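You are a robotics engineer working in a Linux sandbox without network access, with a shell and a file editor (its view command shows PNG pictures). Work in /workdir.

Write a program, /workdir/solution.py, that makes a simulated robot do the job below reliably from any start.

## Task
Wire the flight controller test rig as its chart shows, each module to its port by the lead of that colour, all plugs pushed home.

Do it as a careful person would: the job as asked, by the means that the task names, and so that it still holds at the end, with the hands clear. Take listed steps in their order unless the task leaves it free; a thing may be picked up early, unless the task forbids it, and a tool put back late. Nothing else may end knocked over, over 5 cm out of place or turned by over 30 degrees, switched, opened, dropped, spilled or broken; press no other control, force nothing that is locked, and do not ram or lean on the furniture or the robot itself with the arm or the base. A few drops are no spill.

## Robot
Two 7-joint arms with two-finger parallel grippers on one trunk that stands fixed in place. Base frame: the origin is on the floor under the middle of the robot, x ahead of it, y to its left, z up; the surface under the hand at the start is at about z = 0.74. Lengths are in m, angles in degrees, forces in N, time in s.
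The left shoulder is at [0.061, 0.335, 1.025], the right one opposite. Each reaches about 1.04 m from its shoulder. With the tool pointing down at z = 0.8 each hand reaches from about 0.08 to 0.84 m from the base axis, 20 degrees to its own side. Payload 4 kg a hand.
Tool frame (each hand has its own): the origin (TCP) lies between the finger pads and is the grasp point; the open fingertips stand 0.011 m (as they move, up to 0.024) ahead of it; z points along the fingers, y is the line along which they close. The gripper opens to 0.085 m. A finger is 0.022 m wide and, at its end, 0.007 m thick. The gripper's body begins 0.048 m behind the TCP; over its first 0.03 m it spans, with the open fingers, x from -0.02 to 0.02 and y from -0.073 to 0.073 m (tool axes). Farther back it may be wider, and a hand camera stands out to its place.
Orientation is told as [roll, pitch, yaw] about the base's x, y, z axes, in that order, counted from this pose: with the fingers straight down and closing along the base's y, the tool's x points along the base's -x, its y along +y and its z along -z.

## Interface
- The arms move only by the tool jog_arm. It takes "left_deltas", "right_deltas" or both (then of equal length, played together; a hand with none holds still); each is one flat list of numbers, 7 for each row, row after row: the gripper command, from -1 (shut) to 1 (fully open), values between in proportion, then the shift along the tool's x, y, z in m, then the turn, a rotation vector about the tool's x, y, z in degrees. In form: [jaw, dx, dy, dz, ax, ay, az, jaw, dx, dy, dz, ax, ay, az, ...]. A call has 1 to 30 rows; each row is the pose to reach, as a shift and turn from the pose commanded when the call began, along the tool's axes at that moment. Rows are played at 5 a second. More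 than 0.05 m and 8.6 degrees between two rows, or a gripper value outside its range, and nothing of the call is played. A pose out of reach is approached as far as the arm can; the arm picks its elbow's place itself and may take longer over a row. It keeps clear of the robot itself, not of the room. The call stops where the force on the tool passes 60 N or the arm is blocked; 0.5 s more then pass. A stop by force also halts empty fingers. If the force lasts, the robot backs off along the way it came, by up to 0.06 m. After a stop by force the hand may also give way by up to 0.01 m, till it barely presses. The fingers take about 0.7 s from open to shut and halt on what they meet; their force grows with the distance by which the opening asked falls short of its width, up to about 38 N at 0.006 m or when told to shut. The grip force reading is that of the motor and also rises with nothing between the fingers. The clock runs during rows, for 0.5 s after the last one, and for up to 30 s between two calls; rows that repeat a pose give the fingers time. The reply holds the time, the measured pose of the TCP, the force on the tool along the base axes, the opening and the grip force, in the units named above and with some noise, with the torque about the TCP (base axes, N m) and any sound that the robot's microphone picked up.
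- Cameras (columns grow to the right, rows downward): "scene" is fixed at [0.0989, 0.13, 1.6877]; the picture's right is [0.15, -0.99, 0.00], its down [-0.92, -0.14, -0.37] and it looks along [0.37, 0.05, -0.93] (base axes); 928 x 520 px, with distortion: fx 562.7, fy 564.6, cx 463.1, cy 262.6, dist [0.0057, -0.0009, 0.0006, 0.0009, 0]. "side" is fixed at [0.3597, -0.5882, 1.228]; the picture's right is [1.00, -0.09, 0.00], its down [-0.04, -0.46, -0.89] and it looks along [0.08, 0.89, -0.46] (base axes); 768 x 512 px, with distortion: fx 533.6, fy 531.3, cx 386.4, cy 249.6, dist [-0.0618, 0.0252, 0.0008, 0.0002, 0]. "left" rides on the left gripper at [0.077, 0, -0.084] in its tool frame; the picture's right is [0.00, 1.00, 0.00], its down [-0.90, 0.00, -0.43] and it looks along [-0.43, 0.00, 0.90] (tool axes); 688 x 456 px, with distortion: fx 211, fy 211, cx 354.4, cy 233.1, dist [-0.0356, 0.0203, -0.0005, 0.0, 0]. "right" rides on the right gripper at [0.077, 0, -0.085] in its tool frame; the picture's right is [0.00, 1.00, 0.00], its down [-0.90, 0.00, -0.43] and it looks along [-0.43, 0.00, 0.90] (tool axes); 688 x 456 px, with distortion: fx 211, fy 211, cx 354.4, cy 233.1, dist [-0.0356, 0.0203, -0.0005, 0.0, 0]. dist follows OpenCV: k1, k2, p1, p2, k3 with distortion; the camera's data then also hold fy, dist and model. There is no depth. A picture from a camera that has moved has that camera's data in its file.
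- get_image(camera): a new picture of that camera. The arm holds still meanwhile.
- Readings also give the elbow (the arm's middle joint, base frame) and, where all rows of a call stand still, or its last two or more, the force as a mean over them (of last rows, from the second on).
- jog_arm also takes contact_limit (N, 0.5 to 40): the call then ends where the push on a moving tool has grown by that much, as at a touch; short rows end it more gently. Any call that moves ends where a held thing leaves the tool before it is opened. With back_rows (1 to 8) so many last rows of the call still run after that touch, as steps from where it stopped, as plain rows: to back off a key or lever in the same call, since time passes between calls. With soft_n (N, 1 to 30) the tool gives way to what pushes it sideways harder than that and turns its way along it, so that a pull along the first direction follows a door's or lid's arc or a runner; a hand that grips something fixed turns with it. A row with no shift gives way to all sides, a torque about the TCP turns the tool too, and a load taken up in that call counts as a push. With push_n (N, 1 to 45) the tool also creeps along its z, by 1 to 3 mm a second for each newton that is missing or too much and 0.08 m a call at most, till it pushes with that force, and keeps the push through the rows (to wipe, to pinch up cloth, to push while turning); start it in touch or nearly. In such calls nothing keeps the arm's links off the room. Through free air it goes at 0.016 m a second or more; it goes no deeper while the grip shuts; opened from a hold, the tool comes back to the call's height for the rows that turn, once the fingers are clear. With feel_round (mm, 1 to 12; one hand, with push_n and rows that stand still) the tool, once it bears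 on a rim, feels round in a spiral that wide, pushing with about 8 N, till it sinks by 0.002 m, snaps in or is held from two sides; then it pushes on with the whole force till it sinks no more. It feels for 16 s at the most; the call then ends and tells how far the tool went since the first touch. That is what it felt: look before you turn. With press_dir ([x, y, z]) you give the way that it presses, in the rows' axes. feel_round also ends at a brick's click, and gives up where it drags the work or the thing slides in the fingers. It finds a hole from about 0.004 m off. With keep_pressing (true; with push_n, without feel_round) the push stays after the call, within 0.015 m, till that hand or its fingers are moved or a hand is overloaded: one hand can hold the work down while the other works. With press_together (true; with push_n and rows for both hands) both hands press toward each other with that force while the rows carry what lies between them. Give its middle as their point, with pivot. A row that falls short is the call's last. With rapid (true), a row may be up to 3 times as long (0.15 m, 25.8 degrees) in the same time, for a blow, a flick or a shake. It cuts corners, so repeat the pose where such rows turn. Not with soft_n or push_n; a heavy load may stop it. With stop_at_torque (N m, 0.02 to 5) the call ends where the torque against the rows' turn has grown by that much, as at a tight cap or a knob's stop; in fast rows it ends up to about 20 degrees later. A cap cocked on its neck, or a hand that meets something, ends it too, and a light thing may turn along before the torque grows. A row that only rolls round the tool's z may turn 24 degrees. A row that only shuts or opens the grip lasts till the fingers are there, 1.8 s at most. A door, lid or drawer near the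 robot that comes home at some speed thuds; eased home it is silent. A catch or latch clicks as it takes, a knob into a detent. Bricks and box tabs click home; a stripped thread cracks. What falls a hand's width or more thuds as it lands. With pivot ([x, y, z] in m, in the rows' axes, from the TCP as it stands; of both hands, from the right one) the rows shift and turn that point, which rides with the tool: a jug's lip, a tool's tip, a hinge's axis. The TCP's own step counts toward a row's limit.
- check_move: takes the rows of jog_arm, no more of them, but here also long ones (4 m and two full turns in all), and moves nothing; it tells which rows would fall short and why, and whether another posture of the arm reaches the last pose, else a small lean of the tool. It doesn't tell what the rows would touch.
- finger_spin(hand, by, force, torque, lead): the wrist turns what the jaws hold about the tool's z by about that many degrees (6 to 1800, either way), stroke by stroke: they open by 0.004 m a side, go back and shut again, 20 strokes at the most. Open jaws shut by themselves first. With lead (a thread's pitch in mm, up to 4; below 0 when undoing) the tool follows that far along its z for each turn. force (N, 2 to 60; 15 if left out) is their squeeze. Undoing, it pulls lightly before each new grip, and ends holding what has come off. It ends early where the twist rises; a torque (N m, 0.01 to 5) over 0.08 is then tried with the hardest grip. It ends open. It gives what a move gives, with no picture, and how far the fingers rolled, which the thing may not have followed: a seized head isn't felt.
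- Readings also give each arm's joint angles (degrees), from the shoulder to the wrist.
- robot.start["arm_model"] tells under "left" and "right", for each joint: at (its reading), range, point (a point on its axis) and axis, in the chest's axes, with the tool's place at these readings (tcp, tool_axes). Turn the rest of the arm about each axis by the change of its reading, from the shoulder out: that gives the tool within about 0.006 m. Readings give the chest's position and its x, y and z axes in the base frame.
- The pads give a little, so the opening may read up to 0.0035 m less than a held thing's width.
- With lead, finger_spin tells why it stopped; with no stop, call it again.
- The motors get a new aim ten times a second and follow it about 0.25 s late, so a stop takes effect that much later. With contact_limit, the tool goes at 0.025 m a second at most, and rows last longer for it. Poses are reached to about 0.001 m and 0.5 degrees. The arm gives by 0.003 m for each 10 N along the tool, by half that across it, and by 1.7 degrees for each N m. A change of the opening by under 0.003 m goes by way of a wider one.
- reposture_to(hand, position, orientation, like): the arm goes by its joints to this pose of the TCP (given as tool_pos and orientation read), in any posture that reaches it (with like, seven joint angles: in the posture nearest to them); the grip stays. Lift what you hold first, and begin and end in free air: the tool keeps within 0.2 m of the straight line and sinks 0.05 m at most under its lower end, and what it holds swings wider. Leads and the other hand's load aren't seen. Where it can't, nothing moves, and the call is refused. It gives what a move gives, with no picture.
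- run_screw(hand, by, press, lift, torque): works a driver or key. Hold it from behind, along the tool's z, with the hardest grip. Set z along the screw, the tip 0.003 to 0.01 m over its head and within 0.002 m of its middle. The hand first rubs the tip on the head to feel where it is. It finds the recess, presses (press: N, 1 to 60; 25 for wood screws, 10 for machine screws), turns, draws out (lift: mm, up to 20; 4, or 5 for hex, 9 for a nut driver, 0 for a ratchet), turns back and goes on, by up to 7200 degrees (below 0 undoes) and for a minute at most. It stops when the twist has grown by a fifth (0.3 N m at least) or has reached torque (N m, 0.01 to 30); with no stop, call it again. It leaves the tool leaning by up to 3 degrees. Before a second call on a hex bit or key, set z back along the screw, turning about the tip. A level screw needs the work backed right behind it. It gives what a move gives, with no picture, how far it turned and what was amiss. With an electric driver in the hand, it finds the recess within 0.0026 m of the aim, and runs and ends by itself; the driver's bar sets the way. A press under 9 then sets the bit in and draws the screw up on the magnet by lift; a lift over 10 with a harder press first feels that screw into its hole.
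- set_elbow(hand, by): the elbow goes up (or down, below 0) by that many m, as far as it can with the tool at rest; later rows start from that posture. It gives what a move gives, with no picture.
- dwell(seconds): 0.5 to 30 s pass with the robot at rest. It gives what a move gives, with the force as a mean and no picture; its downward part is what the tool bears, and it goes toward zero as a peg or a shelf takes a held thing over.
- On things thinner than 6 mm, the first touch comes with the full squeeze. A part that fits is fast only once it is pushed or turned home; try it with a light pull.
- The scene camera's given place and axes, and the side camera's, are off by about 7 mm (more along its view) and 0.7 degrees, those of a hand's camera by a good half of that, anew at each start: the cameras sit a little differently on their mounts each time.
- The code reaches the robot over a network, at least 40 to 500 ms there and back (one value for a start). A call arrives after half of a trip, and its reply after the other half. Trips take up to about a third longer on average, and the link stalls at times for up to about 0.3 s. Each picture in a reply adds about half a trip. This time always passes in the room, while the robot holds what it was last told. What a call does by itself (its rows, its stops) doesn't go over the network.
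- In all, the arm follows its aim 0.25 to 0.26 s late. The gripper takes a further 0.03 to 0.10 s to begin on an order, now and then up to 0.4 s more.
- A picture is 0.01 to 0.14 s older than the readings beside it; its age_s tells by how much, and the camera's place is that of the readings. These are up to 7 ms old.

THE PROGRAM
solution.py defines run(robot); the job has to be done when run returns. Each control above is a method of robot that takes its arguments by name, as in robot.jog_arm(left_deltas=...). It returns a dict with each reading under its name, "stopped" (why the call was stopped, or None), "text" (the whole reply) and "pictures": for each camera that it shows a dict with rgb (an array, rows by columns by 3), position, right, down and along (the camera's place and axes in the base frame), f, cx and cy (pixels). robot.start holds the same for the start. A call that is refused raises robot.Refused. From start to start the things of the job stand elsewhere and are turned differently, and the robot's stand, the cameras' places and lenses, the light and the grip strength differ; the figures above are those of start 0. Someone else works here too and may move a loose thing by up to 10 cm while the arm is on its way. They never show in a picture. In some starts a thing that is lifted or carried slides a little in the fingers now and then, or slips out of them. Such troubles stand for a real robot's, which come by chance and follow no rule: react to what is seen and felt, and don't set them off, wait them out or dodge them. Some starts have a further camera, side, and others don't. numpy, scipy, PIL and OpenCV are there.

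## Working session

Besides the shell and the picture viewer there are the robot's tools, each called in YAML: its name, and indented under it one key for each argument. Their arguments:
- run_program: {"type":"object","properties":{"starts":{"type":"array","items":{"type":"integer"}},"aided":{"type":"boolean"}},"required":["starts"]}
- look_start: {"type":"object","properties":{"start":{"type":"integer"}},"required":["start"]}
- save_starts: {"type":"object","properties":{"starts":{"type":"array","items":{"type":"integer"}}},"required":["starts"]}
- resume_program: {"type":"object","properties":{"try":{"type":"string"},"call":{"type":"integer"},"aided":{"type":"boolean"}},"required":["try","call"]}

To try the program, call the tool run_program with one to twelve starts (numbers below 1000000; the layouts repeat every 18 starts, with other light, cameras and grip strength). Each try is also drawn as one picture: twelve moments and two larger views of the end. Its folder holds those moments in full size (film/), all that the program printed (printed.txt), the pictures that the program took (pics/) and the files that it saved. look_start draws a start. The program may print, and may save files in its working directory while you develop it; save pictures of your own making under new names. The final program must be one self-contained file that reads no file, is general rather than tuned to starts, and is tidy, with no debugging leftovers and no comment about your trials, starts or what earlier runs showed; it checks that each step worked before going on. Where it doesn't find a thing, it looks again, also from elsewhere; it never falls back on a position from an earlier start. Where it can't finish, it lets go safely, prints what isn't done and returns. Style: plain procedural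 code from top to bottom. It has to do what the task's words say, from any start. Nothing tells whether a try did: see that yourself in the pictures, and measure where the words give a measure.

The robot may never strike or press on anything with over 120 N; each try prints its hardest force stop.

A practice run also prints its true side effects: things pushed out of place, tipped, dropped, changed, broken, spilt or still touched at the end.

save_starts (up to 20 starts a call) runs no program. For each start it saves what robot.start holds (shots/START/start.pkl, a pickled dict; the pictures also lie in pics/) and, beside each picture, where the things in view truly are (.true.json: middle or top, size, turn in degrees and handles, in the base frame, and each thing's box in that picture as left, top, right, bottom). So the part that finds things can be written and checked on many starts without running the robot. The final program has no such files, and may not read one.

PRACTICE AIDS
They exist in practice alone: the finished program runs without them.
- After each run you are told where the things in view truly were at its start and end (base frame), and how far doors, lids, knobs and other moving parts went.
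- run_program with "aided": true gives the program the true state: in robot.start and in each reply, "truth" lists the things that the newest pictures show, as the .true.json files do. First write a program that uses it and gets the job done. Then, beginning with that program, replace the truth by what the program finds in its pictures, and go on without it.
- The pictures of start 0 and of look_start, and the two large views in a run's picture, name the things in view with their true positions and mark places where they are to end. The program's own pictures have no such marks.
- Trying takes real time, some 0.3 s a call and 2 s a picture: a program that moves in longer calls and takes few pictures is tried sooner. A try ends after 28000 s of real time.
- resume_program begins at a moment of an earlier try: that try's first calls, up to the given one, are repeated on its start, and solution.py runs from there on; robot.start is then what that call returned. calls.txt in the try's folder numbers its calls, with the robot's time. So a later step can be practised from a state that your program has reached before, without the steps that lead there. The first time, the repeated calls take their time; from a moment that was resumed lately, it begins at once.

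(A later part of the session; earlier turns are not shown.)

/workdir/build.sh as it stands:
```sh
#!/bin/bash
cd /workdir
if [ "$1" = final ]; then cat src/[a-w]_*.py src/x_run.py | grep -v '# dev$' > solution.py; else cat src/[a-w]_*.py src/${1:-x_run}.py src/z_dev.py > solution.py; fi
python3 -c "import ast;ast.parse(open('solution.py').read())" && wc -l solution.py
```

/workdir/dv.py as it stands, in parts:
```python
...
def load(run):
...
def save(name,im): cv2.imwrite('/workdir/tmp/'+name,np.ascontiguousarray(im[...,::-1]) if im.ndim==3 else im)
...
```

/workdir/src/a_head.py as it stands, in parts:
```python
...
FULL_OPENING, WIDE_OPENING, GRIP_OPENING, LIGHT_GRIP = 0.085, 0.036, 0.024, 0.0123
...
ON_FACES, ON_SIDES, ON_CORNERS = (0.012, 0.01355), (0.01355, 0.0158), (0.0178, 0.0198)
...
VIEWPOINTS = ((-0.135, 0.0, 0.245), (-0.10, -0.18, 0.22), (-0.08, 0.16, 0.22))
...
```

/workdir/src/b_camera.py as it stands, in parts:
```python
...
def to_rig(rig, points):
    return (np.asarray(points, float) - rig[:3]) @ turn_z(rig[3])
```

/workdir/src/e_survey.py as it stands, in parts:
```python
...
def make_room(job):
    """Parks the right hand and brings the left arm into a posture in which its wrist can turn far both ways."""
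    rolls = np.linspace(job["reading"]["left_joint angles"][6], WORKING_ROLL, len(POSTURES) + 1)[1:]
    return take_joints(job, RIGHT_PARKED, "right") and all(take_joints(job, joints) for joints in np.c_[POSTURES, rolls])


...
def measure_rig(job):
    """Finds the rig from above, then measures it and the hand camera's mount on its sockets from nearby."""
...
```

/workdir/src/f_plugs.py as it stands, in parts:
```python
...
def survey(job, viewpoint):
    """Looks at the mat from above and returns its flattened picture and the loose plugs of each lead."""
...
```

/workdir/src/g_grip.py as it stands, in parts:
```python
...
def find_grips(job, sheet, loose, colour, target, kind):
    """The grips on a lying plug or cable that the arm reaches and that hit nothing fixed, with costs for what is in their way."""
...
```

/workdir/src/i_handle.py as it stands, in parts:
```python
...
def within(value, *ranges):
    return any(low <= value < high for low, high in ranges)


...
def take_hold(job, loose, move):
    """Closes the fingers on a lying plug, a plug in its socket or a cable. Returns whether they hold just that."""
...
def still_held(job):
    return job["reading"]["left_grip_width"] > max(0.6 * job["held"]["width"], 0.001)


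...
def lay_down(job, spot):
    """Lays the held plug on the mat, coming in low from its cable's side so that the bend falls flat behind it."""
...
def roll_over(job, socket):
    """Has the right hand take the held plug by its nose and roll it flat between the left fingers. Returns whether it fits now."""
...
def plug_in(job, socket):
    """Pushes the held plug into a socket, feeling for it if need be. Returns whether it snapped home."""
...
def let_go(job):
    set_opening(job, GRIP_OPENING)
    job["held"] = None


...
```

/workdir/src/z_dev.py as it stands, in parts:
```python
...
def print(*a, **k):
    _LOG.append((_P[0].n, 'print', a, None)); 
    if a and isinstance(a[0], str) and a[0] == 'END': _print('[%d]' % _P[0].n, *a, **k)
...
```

View /workdir/tmp/m.png

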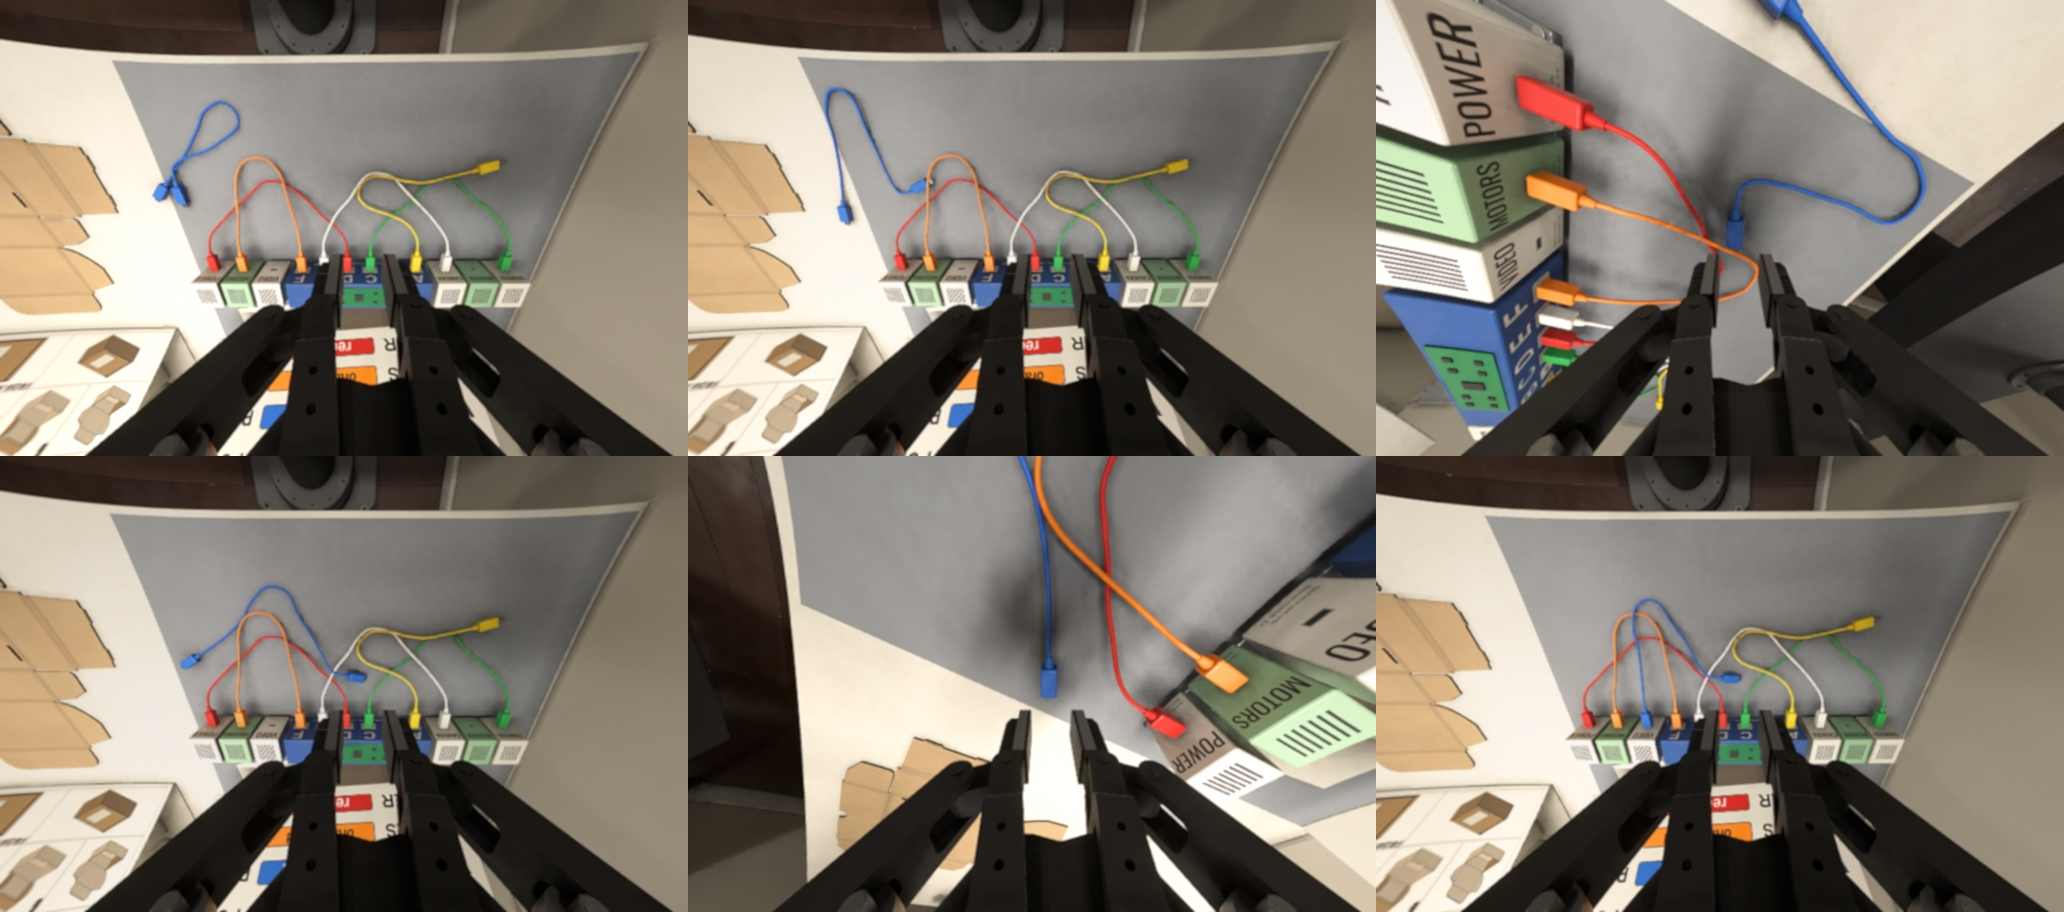

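```bash
cd /workdir && python3 - <<'E'
from dv import *
L,pics,rig,mount=load('019_start56')
for n,name,kw,e in L:
    if name!='print' and 62<=n<=82 and 'left_tool_pos' in e and not e.get('pictures'):
        h='left'
        print(n,name[:4],(to_rig(rig,e[h+'_tool_pos'])*1000).round(1),e[h+'_orientation'],e[h+'_ft_force'],e['left_moment'],e['left_grip_width'],(e['stopped'] or '')[:150])
P={p['n']:p['rgb'] for p in pics}
save('m.png',np.hstack([cv2.resize(P[n][120:400,200:500],None,fx=2,fy=2,interpolation=cv2.INTER_CUBIC) for n in (62,81)]))
E
cat > src/x_test.py <<'E'


def run(robot):
    global fits
    job = {"robot": robot, "reading": robot.start, "opening": {"left": FULL_OPENING, "right": FULL_OPENING},
           "heard": [], "mount": np.zeros(6), "rig": None, "held": None, "wired": set(), "failed": [], "moved": [],
           "reseated": [], "hooked": [], "pinned": set()}
    print("T room", make_room(job))
    measure_rig(job)
    let_go(job)
    true_fits = fits
    for colour, socket in (("green", "COMPASS"), ("green", "C"), ("blue", "VIDEO"), ("blue", "B")):
        sheet, loose = survey(job, VIEWPOINTS[0])
        print("state", set(job["wired"]), [], loose)
        plug = max(loose[colour], key=lambda p: p[1] * (1 if colour == "green" else -1))
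        grip = min(find_grips(job, sheet, loose, colour, plug, "plug"), key=lambda g: g["cost"])
        if take_hold(job, loose, {"colour": colour, "grip": grip, "socket": socket, "spot": plug[:3]}):
            if socket in ("COMPASS", "VIDEO"):
                fits = lambda job, socket: within(job["held"]["width"], ON_FACES)
                print("T spoil", roll_over(job, socket))
                fits = true_fits
            if roll_over(job, socket) and plug_in(job, socket):
                job["wired"].add(socket)
            elif still_held(job):
                lay_down(job, plug[:3])
        let_go(job)
    print("state", set(job["wired"]), [], survey(job, VIEWPOINTS[0])[1])
    print("END", len(job["wired"]))
E
./build.sh x_test
```

```text
63 jog_ [-80.  -11.5  65.2] [-0.1, -7.2, 76.9] [0.2, 0.5, -0.6] [0.02, 0.01, -0.03] 0.0239 
64 jog_ [-80.4 -10.9  33.1] [-0.1, -7.2, 76.9] [-0.6, 0.0, -0.2] [0.02, 0.03, 0.01] 0.0239 
65 jog_ [-80.4 -11.2  33.5] [-0.2, -7.2, 76.9] [0.1, 0.0, 1.3] [0.01, 0.0, 0.0] 0.014 
66 jog_ [-80.1 -12.1  29.7] [0.3, -6.6, 76.9] [-0.8, -1.5, 2.4] [0.01, 0.0, 0.02] 0.014 
67 jog_ [-79.5 -11.   28.6] [-0.3, -7.0, 76.5] [-0.4, -1.7, 3.9] [0.03, 0.0, 0.01] 0.014 
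68 jog_ [-79.4 -10.7  28.4] [-0.3, -7.0, 76.5] [-0.3, -0.1, 2.8] [0.01, -0.01, -0.03] 0.014 
69 jog_ [-66.2  57.2 123.9] [0.2, -7.0, 0.1] [0.3, 0.4, 0.1] [-0.01, 0.01, 0.03] 0.014 
70 repo [-65.7  57.1 124.3] [0.1, -6.9, 0.2] [-0.1, 0.3, -0.1] [0.04, -0.04, 0.0] 0.014 
71 jog_ [-66.5  57.   68.1] [0.1, -7.1, -0.2] [-0.1, -1.5, 0.2] [-0.04, 0.02, 0.01] 0.014 
72 jog_ [-32.2  56.7  57.1] [0.1, -7.1, -0.2] [0.1, -0.5, 0.8] [-0.06, 0.06, 0.01] 0.014 
73 jog_ [-31.9  57.4  57.8] [-0.3, -7.0, 0.3] [0.3, 0.1, 0.2] [-0.04, 0.0, -0.04] 0.014 
74 jog_ [-24.5  56.8  58.2] [0.1, -6.1, 0.0] [-1.9, 1.2, 0.1] [-0.01, 0.03, 0.0] 0.014 stopped in row 8 (left hand): the force on the tool changed by as much as was asked; the commanded pose now lies on the row's line, as far along as th
75 jog_ [-31.   57.   56.7] [0.1, -7.8, 0.0] [-0.9, 0.6, -0.5] [0.0, -0.03, 0.0] 0.014 
76 jog_ [-32.2  57.5  58.1] [-0.2, -7.1, 0.0] [0.1, 0.0, 0.3] [0.04, 0.01, -0.01] 0.014 
77 jog_ [-32.3  57.4  58.1] [-0.2, -7.1, 0.0] [-0.4, 0.2, -2.1] [0.01, 0.03, 0.04] 0.014 
78 jog_ [-31.5  56.1  58.2] [0.4, -6.7, 0.0] [-0.5, 1.0, -0.3] [-0.02, -0.01, -0.01] 0.014 
79 jog_ [-18.   56.9  61.8] [0.3, 0.6, 0.2] [-0.1, -0.2, -1.2] [0.01, -0.07, 0.01] 0.014 stopped in row 3 (left hand): it sank and bears again, or is held from two sides; the commanded pose is now the measured one
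80 jog_ [-31.6  57.5  57.5] [0.4, -6.6, -0.1] [0.0, 0.0, -0.1] [-0.03, 0.01, -0.02] 0.014 
82 jog_ [-66.3  57.   68.6] [-0.3, -7.0, 0.0] [0.8, -0.3, -0.4] [-0.01, -0.02, -0.01] 0.014 
1265 solution.py
```

View /workdir/tmp/m.png

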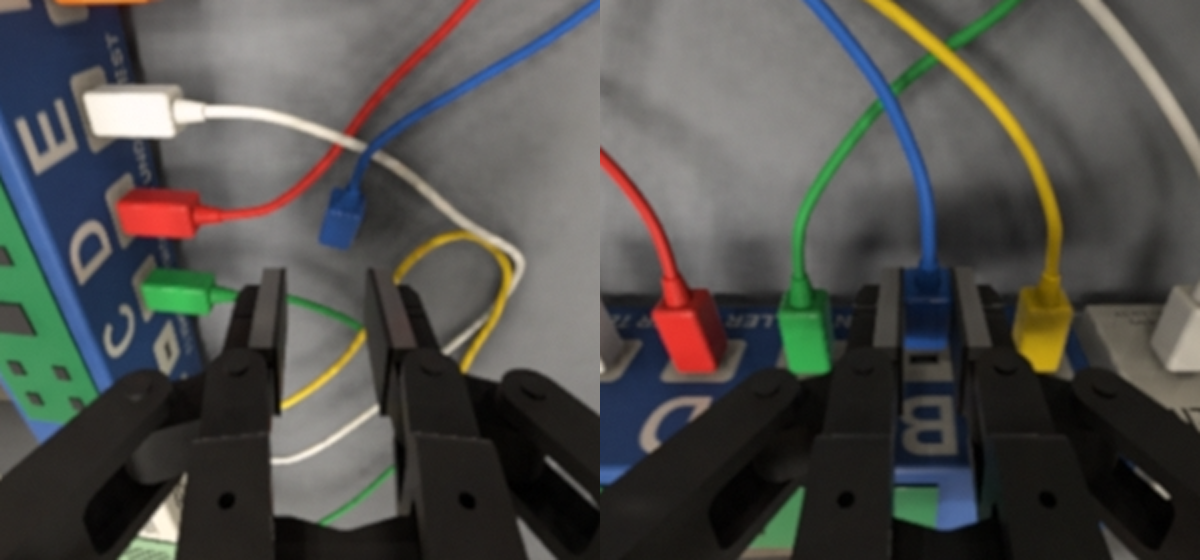

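run_program:
  starts: [11,16]
  aided: true

```text
start 11: the program ran to its end; ended at 490 s after 261 calls; force stops 0; side effects: none; picture: runs/020_start11/film.png
truly, at the start (base frame, m): green lead middle [0.471, 0.176, 0.742]; green plug middle [0.571, 0.207, 0.746], turned -84.0 degrees; green plug middle [0.575, 0.165, 0.746], turned -84.0 degrees; yellow lead middle [0.443, 0.003, 0.742]; yellow plug middle [0.544, 0.043, 0.746], turned -79.0 degrees; yellow plug middle [0.552, 0.002, 0.746], turned -79.0 degrees; white lead middle [0.359, 0.399, 0.741]; white plug middle [0.468, 0.396, 0.746], turned -103.0 degrees; white plug middle [0.458, 0.355, 0.746], turned -103.0 degrees; blue lead middle [0.501, -0.065, 0.742]; blue plug middle [0.606, -0.076, 0.746], turned -107.0 degrees; blue plug middle [0.593, -0.116, 0.746], turned -107.0 degrees; orange lead middle [0.499, 0.349, 0.742]; orange plug middle [0.605, 0.337, 0.746], turned -108.0 degrees; orange plug middle [0.592, 0.297, 0.746], turned -108.0 degrees; red lead middle [0.421, 0.092, 0.742]
truly, at the end (base frame, m): green lead middle [0.58, 0.289, 0.766]; green plug middle [0.633, 0.4, 0.776], turned 91.0 degrees; green plug middle [0.633, 0.174, 0.776], turned 89.0 degrees; yellow lead middle [0.443, 0.003, 0.742]; yellow plug middle [0.544, 0.043, 0.746], turned -79.0 degrees; yellow plug middle [0.552, 0.002, 0.746], turned -80.0 degrees; white lead middle [0.358, 0.399, 0.741]; white plug middle [0.468, 0.396, 0.746], turned -103.0 degrees; white plug middle [0.457, 0.355, 0.746], turned -103.0 degrees; blue lead middle [0.581, 0.129, 0.764]; blue plug middle [0.633, 0.212, 0.776], turned 90.0 degrees; blue plug middle [0.633, 0.01, 0.776], turned 89.0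 degrees; orange lead middle [0.499, 0.349, 0.742]; orange plug middle [0.605, 0.337, 0.746], turned -108.0 degrees; orange plug middle [0.592, 0.297, 0.746], turned -108.0 degrees; red lead middle [0.421, 0.092, 0.742]
[261] END 4
real time 710

start 16: the program ran to its end; ended at 548 s after 261 calls; force stops 0; side effects: none; picture: runs/020_start16/film.png
truly, at the start (base frame, m): green lead middle [0.421, 0.306, 0.742]; green plug middle [0.526, 0.314, 0.746], turned -97.0 degrees; green plug middle [0.52, 0.272, 0.746], turned -97.0 degrees; yellow lead middle [0.367, 0.11, 0.742]; yellow plug middle [0.473, 0.134, 0.746], turned -88.0 degrees; yellow plug middle [0.474, 0.092, 0.746], turned -88.0 degrees; white lead middle [0.455, 0.552, 0.742]; white plug middle [0.564, 0.551, 0.746], turned -102.0 degrees; white plug middle [0.555, 0.51, 0.746], turned -102.0 degrees; blue lead middle [0.368, 0.006, 0.742]; blue plug middle [0.472, 0.02, 0.746], turned -94.0 degrees; blue plug middle [0.469, -0.022, 0.746], turned -94.0 degrees; orange lead middle [0.427, 0.416, 0.742]; orange plug middle [0.53, 0.441, 0.746], turned -88.0 degrees; orange plug middle [0.532, 0.399, 0.746], turned -88.0 degrees; red lead middle [0.456, 0.165, 0.742]
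truly, at the end (base frame, m): green lead middle [0.502, 0.385, 0.755]; green plug middle [0.583, 0.5, 0.776], turned -90.0 degrees; green plug middle [0.583, 0.274, 0.776], turned -90.0 degrees; yellow lead middle [0.367, 0.11, 0.742]; yellow plug middle [0.473, 0.134, 0.746], turned -88.0 degrees; yellow plug middle [0.474, 0.092, 0.746], turned -88.0 degrees; white lead middle [0.455, 0.552, 0.742]; white plug middle [0.564, 0.551, 0.746], turned -102.0 degrees; white plug middle [0.555, 0.51, 0.746], turned -102.0 degrees; blue lead middle [0.518, 0.233, 0.763]; blue plug middle [0.583, 0.312, 0.776], turned 90.0 degrees; blue plug middle [0.583, 0.11, 0.776], turned 88.0 degrees; orange lead middle [0.427, 0.416, 0.742]; orange plug middle [0.53, 0.441, 0.746], turned -88.0 degrees; orange plug middle [0.532, 0.399, 0.746], turned -88.0 degrees; red lead middle [0.459, 0.17, 0.742]
[261] END 4
real time 769
```

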